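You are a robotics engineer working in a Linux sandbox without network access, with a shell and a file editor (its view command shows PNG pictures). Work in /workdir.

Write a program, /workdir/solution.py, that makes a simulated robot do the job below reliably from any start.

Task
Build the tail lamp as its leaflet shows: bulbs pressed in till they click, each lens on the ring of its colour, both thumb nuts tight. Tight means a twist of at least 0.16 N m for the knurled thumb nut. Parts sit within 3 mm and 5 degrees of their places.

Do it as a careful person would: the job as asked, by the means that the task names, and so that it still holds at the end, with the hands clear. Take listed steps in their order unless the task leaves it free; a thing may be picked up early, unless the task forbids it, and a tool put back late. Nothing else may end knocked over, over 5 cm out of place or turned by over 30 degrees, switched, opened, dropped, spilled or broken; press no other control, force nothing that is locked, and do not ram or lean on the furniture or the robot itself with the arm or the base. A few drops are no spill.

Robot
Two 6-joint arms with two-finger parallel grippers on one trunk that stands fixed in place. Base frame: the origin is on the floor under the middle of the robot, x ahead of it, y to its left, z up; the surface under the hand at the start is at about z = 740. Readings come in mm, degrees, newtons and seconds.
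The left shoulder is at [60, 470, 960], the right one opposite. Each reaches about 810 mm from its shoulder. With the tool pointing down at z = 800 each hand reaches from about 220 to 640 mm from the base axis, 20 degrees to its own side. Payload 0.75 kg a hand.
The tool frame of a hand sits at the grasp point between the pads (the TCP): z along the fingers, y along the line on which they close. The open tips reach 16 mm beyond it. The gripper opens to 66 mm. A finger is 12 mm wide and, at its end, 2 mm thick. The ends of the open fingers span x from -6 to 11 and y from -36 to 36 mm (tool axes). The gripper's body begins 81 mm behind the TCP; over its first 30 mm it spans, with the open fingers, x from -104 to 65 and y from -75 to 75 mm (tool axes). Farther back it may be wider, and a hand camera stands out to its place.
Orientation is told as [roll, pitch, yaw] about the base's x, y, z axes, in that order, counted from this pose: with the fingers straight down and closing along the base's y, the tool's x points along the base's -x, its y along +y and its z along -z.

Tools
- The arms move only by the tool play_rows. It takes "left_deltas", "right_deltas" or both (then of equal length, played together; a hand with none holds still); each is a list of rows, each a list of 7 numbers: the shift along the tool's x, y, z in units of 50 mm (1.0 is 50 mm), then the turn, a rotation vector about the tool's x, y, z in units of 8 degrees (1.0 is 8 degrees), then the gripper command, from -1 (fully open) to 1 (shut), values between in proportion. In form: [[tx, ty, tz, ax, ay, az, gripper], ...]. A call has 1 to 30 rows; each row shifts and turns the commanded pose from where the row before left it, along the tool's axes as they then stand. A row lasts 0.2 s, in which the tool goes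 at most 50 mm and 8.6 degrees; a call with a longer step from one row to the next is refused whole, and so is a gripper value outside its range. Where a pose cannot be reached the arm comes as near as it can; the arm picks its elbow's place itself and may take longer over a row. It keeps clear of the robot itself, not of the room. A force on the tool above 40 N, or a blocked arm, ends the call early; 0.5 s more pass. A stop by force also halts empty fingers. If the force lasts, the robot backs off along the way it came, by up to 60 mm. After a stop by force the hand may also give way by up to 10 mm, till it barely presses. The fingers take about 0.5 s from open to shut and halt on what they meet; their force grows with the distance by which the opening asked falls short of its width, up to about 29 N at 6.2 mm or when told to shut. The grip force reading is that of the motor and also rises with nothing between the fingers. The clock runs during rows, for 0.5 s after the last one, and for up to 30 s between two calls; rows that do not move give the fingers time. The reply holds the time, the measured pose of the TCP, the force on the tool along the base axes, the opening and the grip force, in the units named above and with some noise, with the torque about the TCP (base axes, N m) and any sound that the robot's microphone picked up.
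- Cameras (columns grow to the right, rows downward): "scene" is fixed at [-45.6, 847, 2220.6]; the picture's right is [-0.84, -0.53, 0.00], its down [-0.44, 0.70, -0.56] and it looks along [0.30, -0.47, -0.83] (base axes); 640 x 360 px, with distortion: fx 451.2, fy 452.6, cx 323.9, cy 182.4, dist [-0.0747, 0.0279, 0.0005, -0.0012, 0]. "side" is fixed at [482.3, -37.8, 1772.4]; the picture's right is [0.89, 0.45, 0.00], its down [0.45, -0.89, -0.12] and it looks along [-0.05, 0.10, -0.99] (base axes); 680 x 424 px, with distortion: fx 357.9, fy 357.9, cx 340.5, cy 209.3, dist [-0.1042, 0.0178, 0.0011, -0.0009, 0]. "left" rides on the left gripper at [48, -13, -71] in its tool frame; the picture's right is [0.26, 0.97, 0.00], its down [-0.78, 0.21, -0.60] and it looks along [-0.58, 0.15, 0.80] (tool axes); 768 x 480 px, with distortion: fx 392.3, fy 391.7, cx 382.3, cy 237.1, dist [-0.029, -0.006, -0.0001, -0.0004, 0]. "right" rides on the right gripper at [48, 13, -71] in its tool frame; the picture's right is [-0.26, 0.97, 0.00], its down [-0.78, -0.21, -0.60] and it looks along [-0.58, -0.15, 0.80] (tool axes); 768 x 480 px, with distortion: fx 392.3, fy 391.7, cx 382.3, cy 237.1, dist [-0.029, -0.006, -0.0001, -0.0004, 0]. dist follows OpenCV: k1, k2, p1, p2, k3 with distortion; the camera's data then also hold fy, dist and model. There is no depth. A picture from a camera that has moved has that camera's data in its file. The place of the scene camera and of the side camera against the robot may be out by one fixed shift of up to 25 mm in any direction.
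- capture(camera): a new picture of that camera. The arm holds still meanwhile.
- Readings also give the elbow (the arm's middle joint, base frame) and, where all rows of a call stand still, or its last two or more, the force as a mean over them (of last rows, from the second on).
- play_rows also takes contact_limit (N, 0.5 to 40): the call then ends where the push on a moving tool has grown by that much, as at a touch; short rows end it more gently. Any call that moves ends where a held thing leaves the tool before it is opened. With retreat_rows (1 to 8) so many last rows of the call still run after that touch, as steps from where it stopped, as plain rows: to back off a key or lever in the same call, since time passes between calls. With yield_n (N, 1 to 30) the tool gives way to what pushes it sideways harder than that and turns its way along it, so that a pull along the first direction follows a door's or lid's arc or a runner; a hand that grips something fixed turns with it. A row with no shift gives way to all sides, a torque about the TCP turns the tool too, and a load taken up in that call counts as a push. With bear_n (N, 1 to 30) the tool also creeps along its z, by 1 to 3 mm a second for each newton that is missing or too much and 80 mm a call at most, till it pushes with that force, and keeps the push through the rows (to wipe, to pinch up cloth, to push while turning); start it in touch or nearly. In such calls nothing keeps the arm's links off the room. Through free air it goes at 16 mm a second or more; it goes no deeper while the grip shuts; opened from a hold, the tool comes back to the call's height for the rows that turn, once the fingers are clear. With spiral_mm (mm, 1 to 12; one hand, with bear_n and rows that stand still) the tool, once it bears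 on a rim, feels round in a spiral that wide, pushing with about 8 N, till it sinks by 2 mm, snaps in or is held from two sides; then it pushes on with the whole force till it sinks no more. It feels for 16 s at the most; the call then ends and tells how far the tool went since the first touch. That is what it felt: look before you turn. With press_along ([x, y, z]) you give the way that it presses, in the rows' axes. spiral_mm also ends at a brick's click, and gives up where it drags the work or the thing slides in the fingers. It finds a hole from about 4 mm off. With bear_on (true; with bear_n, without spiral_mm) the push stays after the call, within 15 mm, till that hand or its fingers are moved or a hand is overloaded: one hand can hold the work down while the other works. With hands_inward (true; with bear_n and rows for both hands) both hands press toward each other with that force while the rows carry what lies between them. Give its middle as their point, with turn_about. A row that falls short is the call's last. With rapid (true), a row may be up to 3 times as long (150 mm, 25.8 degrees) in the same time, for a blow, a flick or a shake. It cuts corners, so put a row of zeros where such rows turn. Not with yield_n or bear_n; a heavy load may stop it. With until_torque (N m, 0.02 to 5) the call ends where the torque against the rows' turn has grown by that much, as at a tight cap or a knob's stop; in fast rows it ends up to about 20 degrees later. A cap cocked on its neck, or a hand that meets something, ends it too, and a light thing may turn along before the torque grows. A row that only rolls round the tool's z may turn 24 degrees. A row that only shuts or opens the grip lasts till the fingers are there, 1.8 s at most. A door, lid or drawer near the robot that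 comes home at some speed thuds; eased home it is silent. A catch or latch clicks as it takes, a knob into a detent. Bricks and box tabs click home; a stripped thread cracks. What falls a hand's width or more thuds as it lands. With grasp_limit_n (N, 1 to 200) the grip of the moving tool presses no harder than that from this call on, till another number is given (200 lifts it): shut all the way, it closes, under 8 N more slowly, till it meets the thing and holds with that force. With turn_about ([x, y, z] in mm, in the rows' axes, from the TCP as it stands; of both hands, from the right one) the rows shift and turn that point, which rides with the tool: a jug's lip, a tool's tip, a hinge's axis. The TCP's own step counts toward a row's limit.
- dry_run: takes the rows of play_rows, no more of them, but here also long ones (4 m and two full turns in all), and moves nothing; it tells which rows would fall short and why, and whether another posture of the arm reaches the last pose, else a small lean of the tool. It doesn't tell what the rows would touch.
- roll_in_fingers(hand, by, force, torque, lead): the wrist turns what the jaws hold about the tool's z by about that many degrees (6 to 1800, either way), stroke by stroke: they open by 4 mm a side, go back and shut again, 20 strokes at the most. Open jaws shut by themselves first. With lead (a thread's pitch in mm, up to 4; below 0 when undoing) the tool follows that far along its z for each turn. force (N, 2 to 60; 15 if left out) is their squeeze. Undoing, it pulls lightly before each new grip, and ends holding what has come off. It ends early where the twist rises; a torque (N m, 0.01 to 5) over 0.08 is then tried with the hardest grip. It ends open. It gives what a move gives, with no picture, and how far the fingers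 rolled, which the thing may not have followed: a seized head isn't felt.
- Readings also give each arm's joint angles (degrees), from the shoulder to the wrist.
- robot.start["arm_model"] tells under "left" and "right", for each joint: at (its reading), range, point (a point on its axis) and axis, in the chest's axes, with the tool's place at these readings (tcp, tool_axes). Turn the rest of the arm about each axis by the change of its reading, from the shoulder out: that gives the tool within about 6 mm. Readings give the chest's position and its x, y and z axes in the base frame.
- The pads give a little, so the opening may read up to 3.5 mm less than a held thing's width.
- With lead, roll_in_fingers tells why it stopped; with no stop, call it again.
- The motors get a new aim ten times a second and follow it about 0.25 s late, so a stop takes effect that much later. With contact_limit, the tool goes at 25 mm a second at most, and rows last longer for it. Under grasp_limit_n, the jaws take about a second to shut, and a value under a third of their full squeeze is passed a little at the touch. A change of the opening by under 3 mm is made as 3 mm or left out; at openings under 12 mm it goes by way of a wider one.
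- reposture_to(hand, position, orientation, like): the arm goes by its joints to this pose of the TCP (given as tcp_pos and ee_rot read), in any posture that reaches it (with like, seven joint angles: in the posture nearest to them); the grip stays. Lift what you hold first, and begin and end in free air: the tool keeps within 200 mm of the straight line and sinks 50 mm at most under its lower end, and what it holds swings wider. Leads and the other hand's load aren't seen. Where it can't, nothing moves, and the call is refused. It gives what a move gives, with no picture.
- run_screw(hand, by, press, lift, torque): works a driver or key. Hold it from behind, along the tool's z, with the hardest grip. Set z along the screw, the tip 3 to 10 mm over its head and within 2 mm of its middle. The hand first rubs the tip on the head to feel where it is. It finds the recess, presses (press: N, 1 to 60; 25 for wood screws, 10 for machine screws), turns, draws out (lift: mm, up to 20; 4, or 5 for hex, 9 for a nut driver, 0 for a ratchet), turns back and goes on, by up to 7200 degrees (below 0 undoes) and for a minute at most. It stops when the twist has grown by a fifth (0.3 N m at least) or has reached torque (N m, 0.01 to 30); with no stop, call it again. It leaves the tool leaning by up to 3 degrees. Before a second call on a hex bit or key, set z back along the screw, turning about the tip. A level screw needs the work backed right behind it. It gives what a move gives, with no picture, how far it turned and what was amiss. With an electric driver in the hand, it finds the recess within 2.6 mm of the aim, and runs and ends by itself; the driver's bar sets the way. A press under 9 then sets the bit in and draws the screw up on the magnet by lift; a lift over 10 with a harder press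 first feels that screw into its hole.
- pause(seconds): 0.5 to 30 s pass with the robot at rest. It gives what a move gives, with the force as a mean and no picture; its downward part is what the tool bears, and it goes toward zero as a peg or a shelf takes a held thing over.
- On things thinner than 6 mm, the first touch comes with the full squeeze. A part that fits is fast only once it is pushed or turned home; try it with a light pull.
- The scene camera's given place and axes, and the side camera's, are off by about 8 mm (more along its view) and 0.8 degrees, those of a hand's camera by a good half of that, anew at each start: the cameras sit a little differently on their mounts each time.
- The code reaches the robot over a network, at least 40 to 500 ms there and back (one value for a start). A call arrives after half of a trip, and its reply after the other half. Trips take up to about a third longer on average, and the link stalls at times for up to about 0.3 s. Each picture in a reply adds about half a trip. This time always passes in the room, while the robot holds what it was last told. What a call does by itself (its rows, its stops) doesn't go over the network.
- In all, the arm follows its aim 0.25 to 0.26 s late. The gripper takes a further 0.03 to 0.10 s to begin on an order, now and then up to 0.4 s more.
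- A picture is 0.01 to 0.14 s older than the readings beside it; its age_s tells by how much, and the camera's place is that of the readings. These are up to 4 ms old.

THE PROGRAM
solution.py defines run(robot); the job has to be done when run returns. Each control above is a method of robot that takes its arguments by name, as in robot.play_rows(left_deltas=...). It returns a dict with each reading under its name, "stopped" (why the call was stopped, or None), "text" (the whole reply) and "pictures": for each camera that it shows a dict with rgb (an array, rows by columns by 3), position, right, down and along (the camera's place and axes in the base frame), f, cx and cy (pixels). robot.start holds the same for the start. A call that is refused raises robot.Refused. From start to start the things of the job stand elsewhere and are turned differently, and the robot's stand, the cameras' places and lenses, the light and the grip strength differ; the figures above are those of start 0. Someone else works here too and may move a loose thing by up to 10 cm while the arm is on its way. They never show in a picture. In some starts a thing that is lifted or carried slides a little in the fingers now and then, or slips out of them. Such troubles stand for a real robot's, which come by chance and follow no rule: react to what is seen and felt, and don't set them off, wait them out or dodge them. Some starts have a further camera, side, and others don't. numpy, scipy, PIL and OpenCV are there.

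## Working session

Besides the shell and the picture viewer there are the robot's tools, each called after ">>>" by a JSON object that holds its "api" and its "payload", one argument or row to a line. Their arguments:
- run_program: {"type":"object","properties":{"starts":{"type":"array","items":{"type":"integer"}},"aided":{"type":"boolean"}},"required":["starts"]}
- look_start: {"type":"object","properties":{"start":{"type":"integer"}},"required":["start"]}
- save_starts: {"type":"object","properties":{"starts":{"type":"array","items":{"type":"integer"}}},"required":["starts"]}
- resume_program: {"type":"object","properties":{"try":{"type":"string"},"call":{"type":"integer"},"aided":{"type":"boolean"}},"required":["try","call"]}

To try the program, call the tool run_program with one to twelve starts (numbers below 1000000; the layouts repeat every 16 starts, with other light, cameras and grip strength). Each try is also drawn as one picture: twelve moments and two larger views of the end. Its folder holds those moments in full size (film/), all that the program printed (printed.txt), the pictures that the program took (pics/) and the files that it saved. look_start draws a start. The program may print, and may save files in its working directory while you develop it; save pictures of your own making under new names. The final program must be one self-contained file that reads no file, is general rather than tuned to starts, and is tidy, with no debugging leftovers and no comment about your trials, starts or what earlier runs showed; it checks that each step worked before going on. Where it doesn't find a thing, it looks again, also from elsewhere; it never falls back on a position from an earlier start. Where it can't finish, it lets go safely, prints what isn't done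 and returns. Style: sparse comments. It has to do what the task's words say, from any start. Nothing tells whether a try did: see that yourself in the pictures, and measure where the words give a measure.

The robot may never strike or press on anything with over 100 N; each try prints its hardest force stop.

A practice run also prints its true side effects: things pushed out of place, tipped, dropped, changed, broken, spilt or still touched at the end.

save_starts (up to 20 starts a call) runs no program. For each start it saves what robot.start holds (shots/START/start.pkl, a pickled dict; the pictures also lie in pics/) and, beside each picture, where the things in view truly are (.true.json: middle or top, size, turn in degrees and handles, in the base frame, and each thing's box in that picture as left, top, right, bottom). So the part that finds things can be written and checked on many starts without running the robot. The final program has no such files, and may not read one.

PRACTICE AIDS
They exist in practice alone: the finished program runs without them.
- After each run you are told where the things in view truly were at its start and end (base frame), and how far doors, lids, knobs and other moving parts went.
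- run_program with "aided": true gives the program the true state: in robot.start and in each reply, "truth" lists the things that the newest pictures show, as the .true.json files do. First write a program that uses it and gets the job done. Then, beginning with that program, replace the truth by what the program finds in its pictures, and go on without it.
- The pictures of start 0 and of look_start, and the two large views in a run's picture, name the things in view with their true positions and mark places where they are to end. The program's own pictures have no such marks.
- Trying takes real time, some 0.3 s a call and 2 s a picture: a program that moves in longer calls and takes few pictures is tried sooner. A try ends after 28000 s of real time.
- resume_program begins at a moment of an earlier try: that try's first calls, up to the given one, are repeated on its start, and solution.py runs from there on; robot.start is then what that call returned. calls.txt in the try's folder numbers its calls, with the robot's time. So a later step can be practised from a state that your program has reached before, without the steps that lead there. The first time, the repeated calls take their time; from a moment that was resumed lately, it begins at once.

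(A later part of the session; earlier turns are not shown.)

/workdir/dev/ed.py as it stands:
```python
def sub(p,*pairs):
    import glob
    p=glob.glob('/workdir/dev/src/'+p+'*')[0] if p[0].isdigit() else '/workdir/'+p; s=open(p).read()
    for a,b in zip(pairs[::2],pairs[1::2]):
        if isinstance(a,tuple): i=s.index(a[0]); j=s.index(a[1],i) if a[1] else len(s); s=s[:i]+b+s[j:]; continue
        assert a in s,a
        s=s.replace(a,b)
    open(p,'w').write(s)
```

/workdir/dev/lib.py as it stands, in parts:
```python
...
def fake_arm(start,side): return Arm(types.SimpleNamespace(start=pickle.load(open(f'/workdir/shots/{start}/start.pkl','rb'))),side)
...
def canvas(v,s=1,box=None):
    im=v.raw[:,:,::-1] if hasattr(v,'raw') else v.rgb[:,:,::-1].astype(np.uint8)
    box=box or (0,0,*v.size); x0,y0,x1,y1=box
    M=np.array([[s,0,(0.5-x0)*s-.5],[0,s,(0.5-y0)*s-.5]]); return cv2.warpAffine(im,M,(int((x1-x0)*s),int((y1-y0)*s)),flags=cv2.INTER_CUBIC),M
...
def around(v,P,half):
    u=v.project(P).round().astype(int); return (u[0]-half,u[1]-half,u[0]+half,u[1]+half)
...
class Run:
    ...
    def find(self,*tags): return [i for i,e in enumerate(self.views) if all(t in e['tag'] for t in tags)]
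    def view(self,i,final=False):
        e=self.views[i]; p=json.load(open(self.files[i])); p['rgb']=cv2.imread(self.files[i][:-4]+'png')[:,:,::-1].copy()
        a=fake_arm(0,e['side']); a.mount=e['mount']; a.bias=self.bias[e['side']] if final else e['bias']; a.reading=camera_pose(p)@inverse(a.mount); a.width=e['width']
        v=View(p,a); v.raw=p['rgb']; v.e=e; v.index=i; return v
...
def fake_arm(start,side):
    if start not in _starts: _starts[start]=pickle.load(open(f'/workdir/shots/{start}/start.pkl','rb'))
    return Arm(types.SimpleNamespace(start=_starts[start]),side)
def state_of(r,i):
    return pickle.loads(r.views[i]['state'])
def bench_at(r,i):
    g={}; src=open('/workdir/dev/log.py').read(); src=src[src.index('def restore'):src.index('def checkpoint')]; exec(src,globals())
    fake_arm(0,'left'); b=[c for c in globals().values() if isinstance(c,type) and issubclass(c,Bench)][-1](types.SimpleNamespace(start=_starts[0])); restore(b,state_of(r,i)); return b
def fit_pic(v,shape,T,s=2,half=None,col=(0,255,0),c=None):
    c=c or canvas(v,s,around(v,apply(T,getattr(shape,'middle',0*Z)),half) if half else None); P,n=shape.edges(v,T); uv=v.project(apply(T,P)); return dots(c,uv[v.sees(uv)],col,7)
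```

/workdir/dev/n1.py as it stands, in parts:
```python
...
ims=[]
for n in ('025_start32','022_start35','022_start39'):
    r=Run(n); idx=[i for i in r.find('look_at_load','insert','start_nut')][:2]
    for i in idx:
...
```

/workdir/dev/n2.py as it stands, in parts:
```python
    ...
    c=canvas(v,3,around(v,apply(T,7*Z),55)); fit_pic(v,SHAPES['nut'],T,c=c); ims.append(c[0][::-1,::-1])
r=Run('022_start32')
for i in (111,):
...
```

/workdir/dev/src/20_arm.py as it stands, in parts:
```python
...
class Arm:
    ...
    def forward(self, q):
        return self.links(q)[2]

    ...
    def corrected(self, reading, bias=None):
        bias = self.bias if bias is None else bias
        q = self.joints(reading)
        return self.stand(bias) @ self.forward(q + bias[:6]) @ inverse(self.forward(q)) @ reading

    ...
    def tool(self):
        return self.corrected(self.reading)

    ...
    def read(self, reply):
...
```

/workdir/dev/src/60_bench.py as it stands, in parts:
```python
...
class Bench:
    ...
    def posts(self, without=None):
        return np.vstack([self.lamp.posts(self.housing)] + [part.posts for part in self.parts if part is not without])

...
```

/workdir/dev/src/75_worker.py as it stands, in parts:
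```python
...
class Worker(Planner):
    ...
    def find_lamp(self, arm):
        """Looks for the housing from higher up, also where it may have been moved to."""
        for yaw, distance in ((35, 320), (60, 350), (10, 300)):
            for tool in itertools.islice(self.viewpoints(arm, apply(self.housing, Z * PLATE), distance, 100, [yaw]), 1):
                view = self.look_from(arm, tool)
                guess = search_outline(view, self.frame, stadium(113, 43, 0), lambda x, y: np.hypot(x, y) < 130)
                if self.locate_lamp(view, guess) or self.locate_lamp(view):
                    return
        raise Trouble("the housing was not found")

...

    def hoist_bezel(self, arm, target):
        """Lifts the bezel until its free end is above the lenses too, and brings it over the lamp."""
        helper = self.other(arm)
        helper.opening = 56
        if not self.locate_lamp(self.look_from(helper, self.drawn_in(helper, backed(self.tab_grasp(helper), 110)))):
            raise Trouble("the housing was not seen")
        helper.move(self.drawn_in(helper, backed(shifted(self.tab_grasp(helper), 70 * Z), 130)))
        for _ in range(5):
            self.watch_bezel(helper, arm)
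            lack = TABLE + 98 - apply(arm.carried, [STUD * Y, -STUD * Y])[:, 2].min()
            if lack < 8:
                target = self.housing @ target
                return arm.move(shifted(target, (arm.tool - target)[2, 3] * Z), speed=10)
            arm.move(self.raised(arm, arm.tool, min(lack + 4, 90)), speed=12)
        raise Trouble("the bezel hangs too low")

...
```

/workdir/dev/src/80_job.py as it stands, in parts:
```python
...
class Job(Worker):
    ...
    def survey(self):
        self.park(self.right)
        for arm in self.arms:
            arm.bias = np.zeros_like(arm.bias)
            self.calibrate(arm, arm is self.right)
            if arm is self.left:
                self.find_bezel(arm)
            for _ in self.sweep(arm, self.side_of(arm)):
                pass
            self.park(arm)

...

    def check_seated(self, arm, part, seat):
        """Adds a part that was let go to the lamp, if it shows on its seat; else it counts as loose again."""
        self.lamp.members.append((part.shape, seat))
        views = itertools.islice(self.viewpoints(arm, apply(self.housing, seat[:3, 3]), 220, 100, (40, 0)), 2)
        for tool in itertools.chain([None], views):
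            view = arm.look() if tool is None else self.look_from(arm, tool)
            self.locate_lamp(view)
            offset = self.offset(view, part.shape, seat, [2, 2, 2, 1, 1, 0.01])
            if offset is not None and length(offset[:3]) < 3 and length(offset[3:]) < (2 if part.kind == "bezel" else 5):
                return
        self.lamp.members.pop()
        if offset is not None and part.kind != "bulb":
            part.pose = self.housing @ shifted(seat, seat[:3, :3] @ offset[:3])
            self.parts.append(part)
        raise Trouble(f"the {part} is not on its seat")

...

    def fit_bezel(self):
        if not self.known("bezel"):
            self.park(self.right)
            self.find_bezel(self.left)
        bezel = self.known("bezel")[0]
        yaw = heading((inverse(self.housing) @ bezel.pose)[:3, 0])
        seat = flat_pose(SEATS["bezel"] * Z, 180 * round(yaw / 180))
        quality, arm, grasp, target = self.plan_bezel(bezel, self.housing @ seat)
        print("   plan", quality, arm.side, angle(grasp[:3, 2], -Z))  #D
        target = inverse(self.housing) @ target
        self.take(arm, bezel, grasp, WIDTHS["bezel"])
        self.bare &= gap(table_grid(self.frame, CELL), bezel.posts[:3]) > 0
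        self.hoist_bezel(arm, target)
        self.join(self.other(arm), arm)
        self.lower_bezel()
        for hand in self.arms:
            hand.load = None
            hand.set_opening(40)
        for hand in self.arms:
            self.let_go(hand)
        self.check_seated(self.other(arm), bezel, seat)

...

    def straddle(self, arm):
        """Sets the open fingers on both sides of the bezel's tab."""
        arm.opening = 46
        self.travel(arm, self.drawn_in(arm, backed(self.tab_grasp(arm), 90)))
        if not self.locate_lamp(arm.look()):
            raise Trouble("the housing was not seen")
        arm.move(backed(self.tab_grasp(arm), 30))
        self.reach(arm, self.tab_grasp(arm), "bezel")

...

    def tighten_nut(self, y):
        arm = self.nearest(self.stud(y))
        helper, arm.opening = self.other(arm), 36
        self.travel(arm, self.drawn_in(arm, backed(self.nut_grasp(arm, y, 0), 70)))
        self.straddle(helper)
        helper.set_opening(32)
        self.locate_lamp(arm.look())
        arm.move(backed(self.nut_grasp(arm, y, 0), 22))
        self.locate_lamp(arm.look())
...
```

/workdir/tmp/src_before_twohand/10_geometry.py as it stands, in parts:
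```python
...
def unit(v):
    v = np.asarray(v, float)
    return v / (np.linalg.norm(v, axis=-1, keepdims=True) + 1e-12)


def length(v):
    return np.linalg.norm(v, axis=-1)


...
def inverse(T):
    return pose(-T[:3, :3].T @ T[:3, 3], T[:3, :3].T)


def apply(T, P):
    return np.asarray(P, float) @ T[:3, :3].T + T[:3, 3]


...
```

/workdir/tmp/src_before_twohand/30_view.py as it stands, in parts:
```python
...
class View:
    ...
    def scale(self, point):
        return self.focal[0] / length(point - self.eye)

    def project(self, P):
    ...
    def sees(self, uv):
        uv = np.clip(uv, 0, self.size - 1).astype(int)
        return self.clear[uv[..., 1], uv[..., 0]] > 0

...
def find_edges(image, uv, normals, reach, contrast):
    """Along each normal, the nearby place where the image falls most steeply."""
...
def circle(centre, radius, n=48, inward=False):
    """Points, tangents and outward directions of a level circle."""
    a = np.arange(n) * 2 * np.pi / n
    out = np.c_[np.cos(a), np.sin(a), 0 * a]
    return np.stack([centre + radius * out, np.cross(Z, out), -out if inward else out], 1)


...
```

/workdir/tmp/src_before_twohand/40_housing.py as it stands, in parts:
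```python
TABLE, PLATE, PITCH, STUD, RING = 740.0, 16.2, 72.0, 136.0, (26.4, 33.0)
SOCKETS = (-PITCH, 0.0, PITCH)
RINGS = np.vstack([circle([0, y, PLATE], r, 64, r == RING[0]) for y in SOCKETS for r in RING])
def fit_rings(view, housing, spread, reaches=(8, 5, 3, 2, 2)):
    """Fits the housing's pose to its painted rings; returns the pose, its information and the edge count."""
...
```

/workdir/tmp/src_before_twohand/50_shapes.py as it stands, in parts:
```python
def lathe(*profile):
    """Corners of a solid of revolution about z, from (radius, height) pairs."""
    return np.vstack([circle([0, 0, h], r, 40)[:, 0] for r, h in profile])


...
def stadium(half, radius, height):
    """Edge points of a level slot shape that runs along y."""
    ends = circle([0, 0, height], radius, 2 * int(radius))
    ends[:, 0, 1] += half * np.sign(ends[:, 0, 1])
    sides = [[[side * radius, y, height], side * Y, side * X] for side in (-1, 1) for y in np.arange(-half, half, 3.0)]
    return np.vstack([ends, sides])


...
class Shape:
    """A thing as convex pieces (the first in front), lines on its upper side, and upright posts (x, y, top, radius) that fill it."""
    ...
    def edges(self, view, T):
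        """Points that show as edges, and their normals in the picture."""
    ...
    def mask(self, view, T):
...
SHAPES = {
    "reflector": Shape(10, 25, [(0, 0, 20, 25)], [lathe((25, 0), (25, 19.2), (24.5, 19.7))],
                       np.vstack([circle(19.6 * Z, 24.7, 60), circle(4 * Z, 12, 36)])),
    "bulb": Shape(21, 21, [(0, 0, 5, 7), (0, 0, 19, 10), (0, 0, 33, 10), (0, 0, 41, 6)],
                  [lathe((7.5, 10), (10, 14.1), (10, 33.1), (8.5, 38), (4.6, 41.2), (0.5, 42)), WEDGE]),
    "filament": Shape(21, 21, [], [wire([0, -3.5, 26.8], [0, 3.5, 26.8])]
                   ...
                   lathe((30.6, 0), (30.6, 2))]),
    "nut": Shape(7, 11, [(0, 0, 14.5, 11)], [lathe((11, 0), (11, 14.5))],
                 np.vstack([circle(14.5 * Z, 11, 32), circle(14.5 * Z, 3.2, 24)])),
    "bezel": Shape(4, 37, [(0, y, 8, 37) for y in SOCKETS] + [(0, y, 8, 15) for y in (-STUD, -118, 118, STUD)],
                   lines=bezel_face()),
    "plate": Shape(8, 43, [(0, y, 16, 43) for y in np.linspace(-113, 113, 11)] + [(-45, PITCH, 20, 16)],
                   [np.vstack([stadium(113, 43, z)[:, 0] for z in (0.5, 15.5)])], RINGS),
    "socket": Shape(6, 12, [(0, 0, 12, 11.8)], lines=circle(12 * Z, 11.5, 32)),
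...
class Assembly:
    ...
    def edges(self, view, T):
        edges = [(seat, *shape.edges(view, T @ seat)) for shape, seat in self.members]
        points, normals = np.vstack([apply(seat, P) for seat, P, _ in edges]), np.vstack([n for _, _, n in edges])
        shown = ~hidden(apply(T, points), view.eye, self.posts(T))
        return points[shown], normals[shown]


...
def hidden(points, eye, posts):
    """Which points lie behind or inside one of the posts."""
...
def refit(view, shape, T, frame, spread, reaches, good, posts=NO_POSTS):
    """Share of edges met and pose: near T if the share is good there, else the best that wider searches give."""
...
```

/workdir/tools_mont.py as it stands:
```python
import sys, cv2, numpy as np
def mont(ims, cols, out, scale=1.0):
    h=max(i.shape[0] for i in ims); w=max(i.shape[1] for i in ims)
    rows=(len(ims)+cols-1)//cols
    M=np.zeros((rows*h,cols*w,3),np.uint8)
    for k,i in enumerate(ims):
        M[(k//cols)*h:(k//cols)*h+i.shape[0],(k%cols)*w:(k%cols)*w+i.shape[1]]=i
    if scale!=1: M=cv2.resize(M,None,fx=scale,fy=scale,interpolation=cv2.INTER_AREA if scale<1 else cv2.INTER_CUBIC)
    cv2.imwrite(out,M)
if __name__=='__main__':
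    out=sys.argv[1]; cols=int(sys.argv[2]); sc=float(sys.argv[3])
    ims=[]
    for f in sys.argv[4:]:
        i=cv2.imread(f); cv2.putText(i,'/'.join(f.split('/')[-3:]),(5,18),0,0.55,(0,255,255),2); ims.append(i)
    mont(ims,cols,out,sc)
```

View /workdir/tmp/a.png

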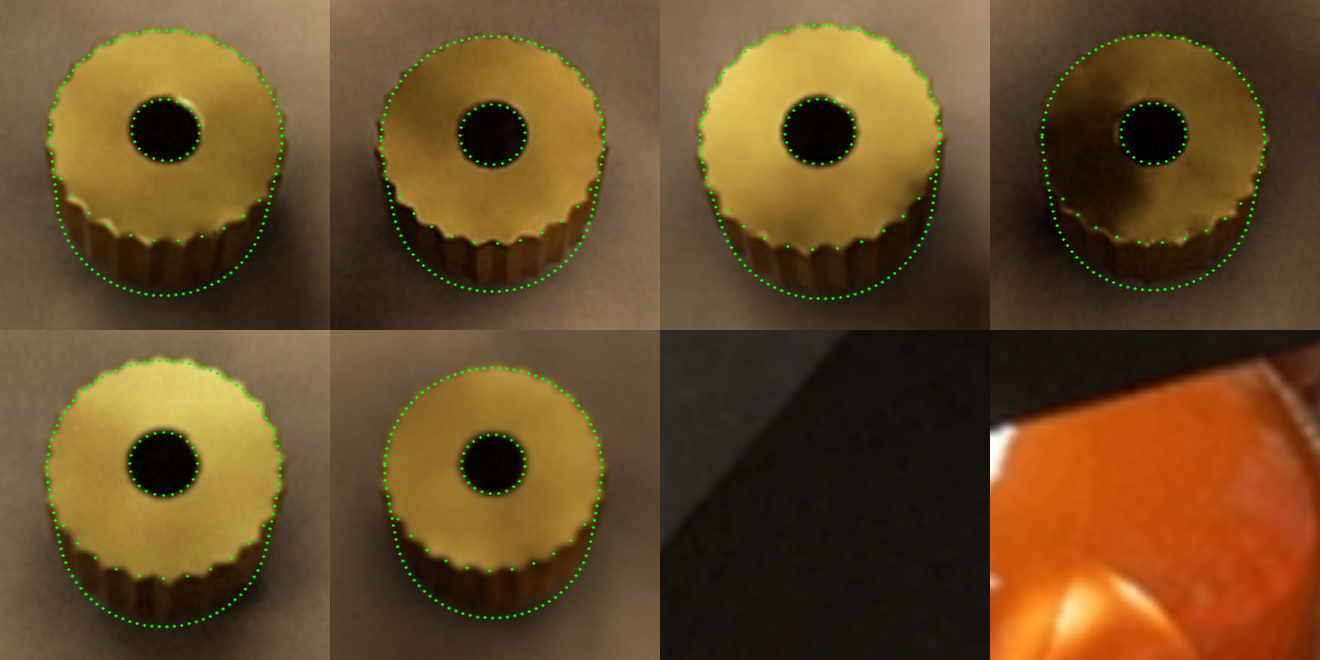

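```bash
cd /workdir && cat > dev/n3.py <<'E'
exec(open('/workdir/dev/lib.py').read())
def show(n,lo,hi):
    r=Run(n); T0=None
    for j in r.joints:
        if lo<=j[0]<=hi:
            a=fake_arm(0,j[1]); a.bias=r.bias[j[1]]; a.shoulder=state_of(r,0)['arms'][j[1]]['shoulder']; T=a.corrected(a.forward(j[6])); p=apply(inverse(r.housing),apply(T,10*Z))
            print(j[0],j[1][0],j[2][:7],j[3][:8],'p',p.round(1),'tilt',(T[:2,2]*57.3).round(1),'roll',round(a.mirror*j[6][5]),'F',j[7].round(0),'w',j[9])
if __name__=='__main__':
    for a in sys.argv[1:]:
        n,i,k=a.split(':'); r=Run(n); c=r.views[int(i)]['call']; show(n,c+1,c+int(k)); print()
E
python dev/n3.py 022_start35:120:10 022_start39:116:24
```

```text
614 l move reach p [-81.5 111.5  35.2] tilt [ 0.2 -0. ] roll 0 F [ 0. -0.  1.] w 36.3
615 l set_ope squeeze p [-81.5 111.4  35.2] tilt [ 0.2 -0. ] roll 0 F [ 1. -0.  2.] w 21.5
616 l roll_to stroke p [-82.6 111.4  34.8] tilt [-0.1 -0.1] roll 135 F [-1.  1.  4.] w 21.5
617 l set_ope stroke p [-82.9 111.5  33.8] tilt [-0.2  0. ] roll 135 F [-2.  2.  2.] w 31.4
618 l roll_to tighten_ p [-84.3 108.3  33.3] tilt [-0.2  0. ] roll -134 F [-3.  1.  0.] w 30.3
619 l move tighten_ p [-85.1 108.6  34.3] tilt [-0.4  0.1] roll -134 F [ 1. -1. -3.] w 30.3
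620 l set_ope squeeze p [-86.2 109.1  34.5] tilt [-0.6  0.3] roll -134 F [ 1. -1. -2.] w 0.0
621 l set_ope squeeze p [-85.8 108.7  35.6] tilt [-0.5  0.2] roll -134 F [ 1. -2. -2.] w 35.9
622 l free_ha attempt p [-85.8 108.7  35.6] tilt [-0.5  0.2] roll -134 F [ 2. -1. -2.] w 35.9
623 l set_ope let_go p [-85.6 108.   35.9] tilt [-0.4  0.1] roll -134 F [ 2. -2. -2.] w 47.0

564 r move reach p [   3.5 -135.1   36.7] tilt [-0.1 -0.2] roll 1 F [-1. -1.  0.] w 35.9
565 r set_ope squeeze p [   3.6 -135.1   36.7] tilt [-0.  -0.2] roll 2 F [-1. -1.  2.] w 22.0
566 r roll_to stroke p [   4.  -134.9   36.2] tilt [-0.1 -0.1] roll 135 F [-2. -1.  5.] w 22.0
567 r set_ope stroke p [   4.4 -134.9   36.1] tilt [ 0.1 -0. ] roll 135 F [ 0. -0.  2.] w 30.8
568 r roll_to tighten_ p [   4.7 -135.2   35.3] tilt [ 0.1 -0.2] roll -135 F [ 1. -1.  2.] w 30.8
569 r set_ope squeeze p [   4.5 -135.1   35.3] tilt [ 0.  -0.2] roll -135 F [-2. -2.  0.] w 21.8
570 r roll_to stroke p [   3.7 -134.3   34.4] tilt [-0.1 -0.2] roll 135 F [-2. -1.  4.] w 21.8
571 r set_ope stroke p [   3.7 -134.5   34.4] tilt [-0.1 -0.2] roll 135 F [-0. -0.  1.] w 30.8
572 r roll_to tighten_ p [   4.7 -134.9   33.8] tilt [0.1 0. ] roll -134 F [1. 1. 4.] w 30.8
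573 r move tighten_ p [   6.3 -133.8   39.6] tilt [0.5 0.5] roll -135 F [ 4.  4. -2.] w 30.8
574 r set_ope squeeze p [   6.5 -134.2   39.6] tilt [0.6 0.5] roll -135 F [ 5.  4. -0.] w 21.6
575 r roll_to stroke p [   4.  -133.4   39.6] tilt [0.2 0.2] roll 135 F [ 1.  1. -0.] w 21.6
576 r set_ope stroke p [   4.5 -132.7   40.4] tilt [0.3 0.3] roll 135 F [-0.  0. -2.] w 31.7
577 r roll_to tighten_ p [   5.3 -133.    40. ] tilt [0.5 0.4] roll -135 F [ 2.  1. -2.] w 31.7
578 r move tighten_ p [   3.8 -133.7   34.9] tilt [0.1 0. ] roll -135 F [-4. -3.  0.] w 31.7
579 r set_ope squeeze p [   4.8 -134.2   34.9] tilt [0.2 0.1] roll -135 F [-2. -2.  1.] w 22.0
580 r roll_to stroke p [   5.3 -134.8   34.3] tilt [0.3 0.1] roll 135 F [-1. -2. -0.] w 22.0
581 r set_ope stroke p [   5.  -135.2   33.1] tilt [0.2 0.1] roll 135 F [-1. -1.  0.] w 31.0
582 r roll_to tighten_ p [   4.4 -133.    34.3] tilt [0.1 0.2] roll -135 F [-2. -2.  1.] w 31.0
583 r move tighten_ p [   4.7 -133.6   36.1] tilt [0.2 0.2] roll -135 F [ 2.  2. -2.] w 31.0
584 r set_ope squeeze p [   4.8 -133.6   36.4] tilt [0.2 0.2] roll -135 F [ 3.  3. -2.] w 0.0
585 r set_ope squeeze p [   4.8 -133.5   36.9] tilt [0.3 0.2] roll -135 F [ 3.  3. -2.] w 36.1
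586 l free_ha attempt p [ 17.7 124.9  28.3] tilt [  1.6 -24. ] roll 83 F [-0.  0. -0.] w 31.5
587 l set_ope let_go p [ 17.6 124.6  28.4] tilt [  1.6 -24.1] roll 83 F [-1.  0. -0.] w 42.5
```

```bash
cd /workdir && python - <<'E'
exec(open('/workdir/dev/lib.py').read())
ims=[]
for n,i in (('022_start35',120),('022_start39',116),('022_start39',103)):
    r=Run(n); v=r.view(i); b=bench_at(r,i+1)
    y=max((STUD,-STUD),key=lambda y:-length(apply(b.housing,[0,y,0])-v.tool[:3,3]))
    c=canvas(v,1.7,around(v,apply(b.housing,[0,y,35]),130)); fit_pic(v,b.lamp,b.housing,c=c); ims.append(c[0][::-1,::-1])
mont(ims,3,'tmp/a.png',1.0)
E
```

```text
(no output)
```

View /workdir/tmp/a.png

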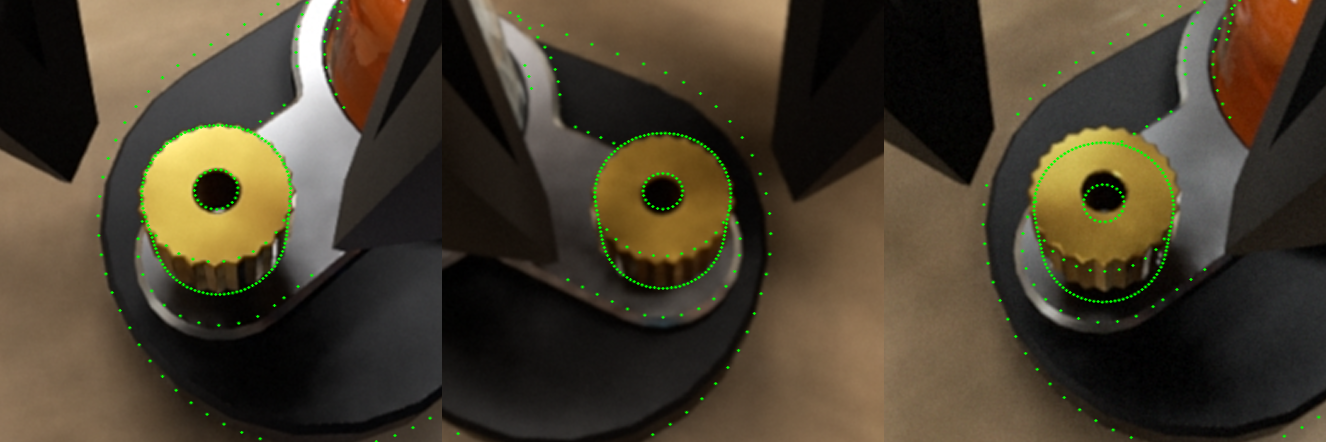

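```bash
cd /workdir && cat > dev/n4.py <<'E'
exec(open('/workdir/dev/lib.py').read())
V=[]
for n in ('022_start32','022_start35','022_start39','022_start44'):
    r=Run(n)
    for i in r.find('calibrate')[3::3]:
        v=r.view(i,True); T,_,c=fit_rings(v,r.housing,[5,5,5,2,2,2]); 
        if c>200: V.append((v,T))
print(len(V))
# silhouette offset per point class
rows=[]
for v,T in V:
    s=SHAPES['plate']; P,nn=s.edges(v,T); k=np.abs(P[:,2]-PLATE)>0.3; P,nn=P[k],nn[k]; uv=v.project(apply(T,P)); sc=np.array([v.scale(p) for p in apply(T,P)])
    f,ok=find_edges(-np.ascontiguousarray(v.rgb[...,0]),uv,nn,7,8); ok&=v.sees(uv); off=np.sum((f-uv)*nn,1)/sc
    out=unit(np.c_[P[:,0],np.sign(P[:,1])*np.maximum(np.abs(P[:,1])-113,0),0*P[:,0]]); ray=unit(apply(inverse(T),v.eye)-P)
    a=np.degrees(np.arctan2(np.sum(ray*out,1),ray[:,2]))
    rows.append(np.c_[a,off,P[:,2],np.abs(P[:,1])>113][ok])
R=np.vstack(rows)
for end in (0,1):
  for lo in range(-60,60,10):
    k=(R[:,0]>=lo)&(R[:,0]<lo+10)&(R[:,3]==end)
    if k.sum()>5: print(end,lo,k.sum(),np.percentile(R[k,1],[25,50,75]).round(1),R[k,2].mean().round())
v,T=V[3]; r=Run('022_start32'); v=r.view(109); 
mont([canvas(v,3,(0,0,330,300))[0][::-1,::-1],canvas(Run('022_start34').view(97),3,(200,0,530,300))[0][::-1,::-1]],2,'tmp/a.png',0.7)
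E
python dev/n4.py
```

```text
36
0 -60 196 [-2.2 -2.1 -2. ] 16.0
0 -50 96 [-2.7 -2.5 -2.1] 16.0
0 -40 390 [-2.7 -2.4 -2.2] 16.0
0 -30 158 [-2.5 -2.4 -2.2] 16.0
0 -20 229 [-2.4 -2.3 -2.2] 16.0
0 -10 178 [-2.5 -2.3 -2.1] 16.0
0 0 92 [-2.4 -2.2 -0.4] 1.0
0 10 271 [-2.8 -2.5 -2.4] 0.0
0 20 81 [-3.3 -3.1 -2.7] 0.0
0 30 185 [-2.9 -2.7 -2.5] 0.0
0 40 18 [-2.7 -2.6 -2.4] 0.0
0 50 69 [-2.2 -1.9 -1.8] 0.0
1 -60 103 [-1.9 -1.4 -1. ] 16.0
1 -50 88 [-2.2 -1.6 -1.2] 16.0
1 -40 110 [-2.3 -1.9 -1.3] 16.0
1 -30 97 [-2.2 -1.6 -1. ] 16.0
1 -20 74 [-2.2 -1.4 -0.8] 16.0
1 -10 107 [-1.9 -1.5 -1. ] 13.0
1 0 106 [-2.2 -1.7 -0.9] 4.0
1 10 90 [-2.4 -1.6 -1.3] 0.0
1 20 66 [-2.1 -1.6 -1.2] 0.0
1 30 87 [-1.7 -1.2 -1. ] 0.0
1 40 10 [-2.2 -1.5 -1.2] 0.0
```

View /workdir/tmp/a.png

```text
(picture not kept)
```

```bash
cd /workdir && cat >> dev/n4.py <<'E'
from scipy.optimize import least_squares
def plate(R,H,z0,z1): return Shape(8,43,[(0,0,16,43)],[np.vstack([stadium(H,R,z)[:,0] for z in (z0,z1)])])
par=[40.7,114.3,1,15]
for it in range(3):
    A=[];B=[];W=[]
    for v,T in V:
        s=plate(*par); P,nn=s.edges(v,T); uv=v.project(apply(T,P)); sc=np.array([v.scale(p) for p in apply(T,P)])
        f,ok=find_edges(-np.ascontiguousarray(v.rgb[...,0]),uv,nn,4,8); ok&=v.sees(uv); off=np.sum((f-uv)*nn,1)/sc
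        out=unit(np.c_[P[:,0],np.sign(P[:,1])*np.maximum(np.abs(P[:,1])-par[1],0),0*P[:,0]]); end=np.abs(P[:,1])>par[1]
        d=lambda D: np.sum((v.project(apply(T,P+0.1*D))-uv)*nn,1)/sc/0.1
        top=(P[:,2]-par[2])/(par[3]-par[2])
        A.append(np.c_[d(out),d(np.outer(np.sign(P[:,1])*end,Y)),d(np.outer(1-top,Z)),d(np.outer(top,Z))][ok]); B.append(off[ok]); W.append(np.c_[P,np.degrees(np.arctan2(np.abs(out[:,1]),np.abs(out[:,0])))][ok])
    A=np.vstack(A);B=np.concatenate(B);W=np.vstack(W); x=least_squares(lambda x:A@x-B,np.zeros(4),loss='cauchy',f_scale=0.3).x; par=par+x; res=B-A@x; print(par,np.median(np.abs(res)))
for sy in (-1,1): print(sy,[np.median(res[(W[:,3]>=a)&(W[:,3]<a+10)&(W[:,1]*sy>0)]).round(1) for a in range(0,90,10)])
E
python dev/n4.py | tail -5
```

```text
[ 40.88 114.78   1.49  14.63] 0.14886403071951743
[ 40.89 114.78   1.49  14.63] 0.1550263063828617
[ 40.88 114.78   1.49  14.63] 0.15324936362053904
-1 [np.float64(0.0), np.float64(-0.1), np.float64(-0.2), np.float64(-0.0), np.float64(0.0), np.float64(0.0), np.float64(-0.0), np.float64(0.1), np.float64(0.1)]
1 [np.float64(0.0), np.float64(-0.1), np.float64(-0.1), np.float64(-0.1), np.float64(0.0), np.float64(-0.0), np.float64(0.0), np.float64(0.1), np.float64(0.1)]
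```

```bash
cd /workdir && grep -n "stadium(113\|43)" dev/src/*.py | cut -c1-170; python - <<'E'
exec(open('dev/ed.py').read())
sub('50','''"plate": Shape(8, 43, [(0, y, 16, 43) for y in np.linspace(-113, 113, 11)] + [(-45, PITCH, 20, 16)],
                   [np.vstack([stadium(113, 43, z)[:, 0] for z in (0.5, 15.5)])], RINGS),''','''"plate": Shape(8, 41, [(0, y, 16, 41) for y in np.linspace(-114.8, 114.8, 13)] + [(-45, PITCH, 20, 16)],
                   [np.vstack([stadium(114.8, 40.9, z)[:, 0] for z in (1.5, 14.6)])], RINGS),''',
'[lathe((11, 0), (11, 14.5))]','[lathe((11, 2.7), (11, 14.5))]','circle(14.5 * Z, 3.2, 24)','circle(14.5 * Z, 3.5, 24)')
sub('75','stadium(113, 43, 0)','stadium(114.8, 40.9, 0)')
E
cat > dev/n5.py <<'E'
exec(open('/workdir/dev/lib.py').read())
import collections,io,contextlib
stats=collections.defaultdict(list); out=collections.defaultdict(list)
for n in ('022_start35','022_start39','022_start44','025_start32'):
    r=Run(n)
    for i,e in enumerate(r.views):
        if not ('insert' in e['tag'] or e['tag'][0] in('check_seated','straddle','tighten_nut','hoist_bezel')): continue
        if 'fit_bezel' in e['tag'] and 'insert' in e['tag']: continue
        v=r.view(i); b=bench_at(r,i); arm=getattr(b,e['side'])
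        if arm.load:
            held=getattr(bench_at(r,min(i+1,len(r.views)-1)),e['side']).held
            v.clear&=1-cv2.dilate(arm.load.shape.mask(v,v.tool@held),np.ones((9,9),np.uint8))
        with contextlib.redirect_stdout(io.StringIO()): s,T=refit(v,b.lamp,b.housing,b.housing,[4,4,0.7,0.1,0.1,1.5],(2.5,1.6,1.2,0.8,0.6),0.68)
        out[(e['tag'][0],e['tag'][2] if e['tag'][0]=='look_at_load' else '')].append(s)
        if s<0.6: continue
        for shape,seat in b.lamp.members:
            name=[k for k,x in SHAPES.items() if x is shape][0]; P,nn=shape.edges(v,T@seat); W=apply(T@seat,P); uv=v.project(W); sh=v.sees(uv)&~hidden(W,v.eye,b.lamp.posts(T))
            sc=v.focal[0]/length(W-v.eye); f,ok=find_edges(v.tones,uv,nn,max(1.5*v.scale(T[:3,3]),2),3.0); off=np.sum((f-uv)*nn,1)/sc
            for p,o,k in zip(P[sh],off[sh],ok[sh]):
                rr=np.hypot(p[0],min(abs(p[1]-y) for y in ((-STUD,*SOCKETS,STUD) if name in('plate','bezel') else (0,))))
                key=(name,'tab' if name=='bezel' and abs(p[1])>107 else 'side' if name=='plate' and abs(p[2]-PLATE)>.3 else int(round(rr/2)*2),int(round(p[2]/4)*4))
                stats[key].append(o if k else np.nan)
for k,x in out.items(): print(k,np.percentile(x,[0,25,50,100]).round(2))
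for k in sorted(stats,key=str):
    x=np.array(stats[k])
    if len(x)>250: print(k,len(x),'found',round(np.isfinite(x).mean(),2),np.nanpercentile(x,[25,50,75]).round(2))
E
python dev/n5.py
```

```text
dev/src/50_shapes.py:95:    "plate": Shape(8, 43, [(0, y, 16, 43) for y in np.linspace(-113, 113, 11)] + [(-45, PITCH, 20, 16)],
dev/src/50_shapes.py:96:                   [np.vstack([stadium(113, 43, z)[:, 0] for z in (0.5, 15.5)])], RINGS),
dev/src/75_worker.py:97:                guess = search_outline(view, self.frame, stadium(113, 43, 0), lambda x, y: np.hypot(x, y) < 130)
('look_at_load', 'fit_round') [0.76 0.82 0.88 1.  ]
('check_seated', '') [0.68 0.78 0.83 0.98]
('look_at_load', 'fit_bulb') [0.76 0.81 0.82 0.92]
('look_at_load', 'start_nut') [0.71 0.81 0.89 0.98]
('straddle', '') [0.79 0.85 0.86 0.94]
('tighten_nut', '') [0.72 0.82 0.88 0.93]
('hoist_bezel', '') [0.8 0.8 0.8 0.8]
('bezel', 'tab', 8) 1004 found 0.98 [-0.21  0.12  0.5 ]
('bezel', 30, 8) 1033 found 0.99 [-0.46 -0.15  0.24]
('bezel', 36, 8) 1260 found 0.99 [-0.33 -0.01  0.39]
('bulb', 10, 32) 269 found 0.97 [-0.38 -0.1   0.04]
('bulb', 8, 40) 566 found 1.0 [-0.05  0.09  0.29]
('lens', 16, 48) 478 found 0.99 [-0.31 -0.01  0.37]
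('lens', 22, 44) 753 found 0.99 [-0.49 -0.02  0.27]
('lens', 26, 40) 759 found 0.97 [-0.54 -0.16  0.2 ]
('lens', 28, 0) 625 found 0.98 [-0.91 -0.49 -0.01]
('lens', 28, 32) 512 found 0.98 [-0.39 -0.    0.36]
('lens', 30, 0) 1095 found 0.9 [-0.41 -0.1   0.17]
('nut', 10, 16) 1122 found 1.0 [0.03 0.18 0.32]
('nut', 10, 4) 822 found 1.0 [-0.19  0.01  0.21]
('nut', 4, 16) 552 found 0.98 [-0.49 -0.28 -0.17]
('plate', 'side', 0) 1074 found 0.99 [-0.22 -0.    0.2 ]
('plate', 'side', 16) 1737 found 1.0 [-0.3  -0.1   0.06]
('plate', 26, 16) 2743 found 1.0 [0.14 0.31 0.58]
('plate', 32, 16) 3419 found 0.99 [0.09 0.24 0.42]
('plate', 34, 16) 429 found 1.0 [0.13 0.28 0.47]
('reflector', 24, 0) 2112 found 1.0 [0.23 0.67 1.07]
('reflector', 24, 20) 4696 found 0.99 [-0.16  0.09  0.43]
('stud', 2, 16) 486 found 1.0 [-0.16  0.04  0.24]
('stud', 2, 4) 329 found 0.95 [-0.41 -0.14  0.02]
```

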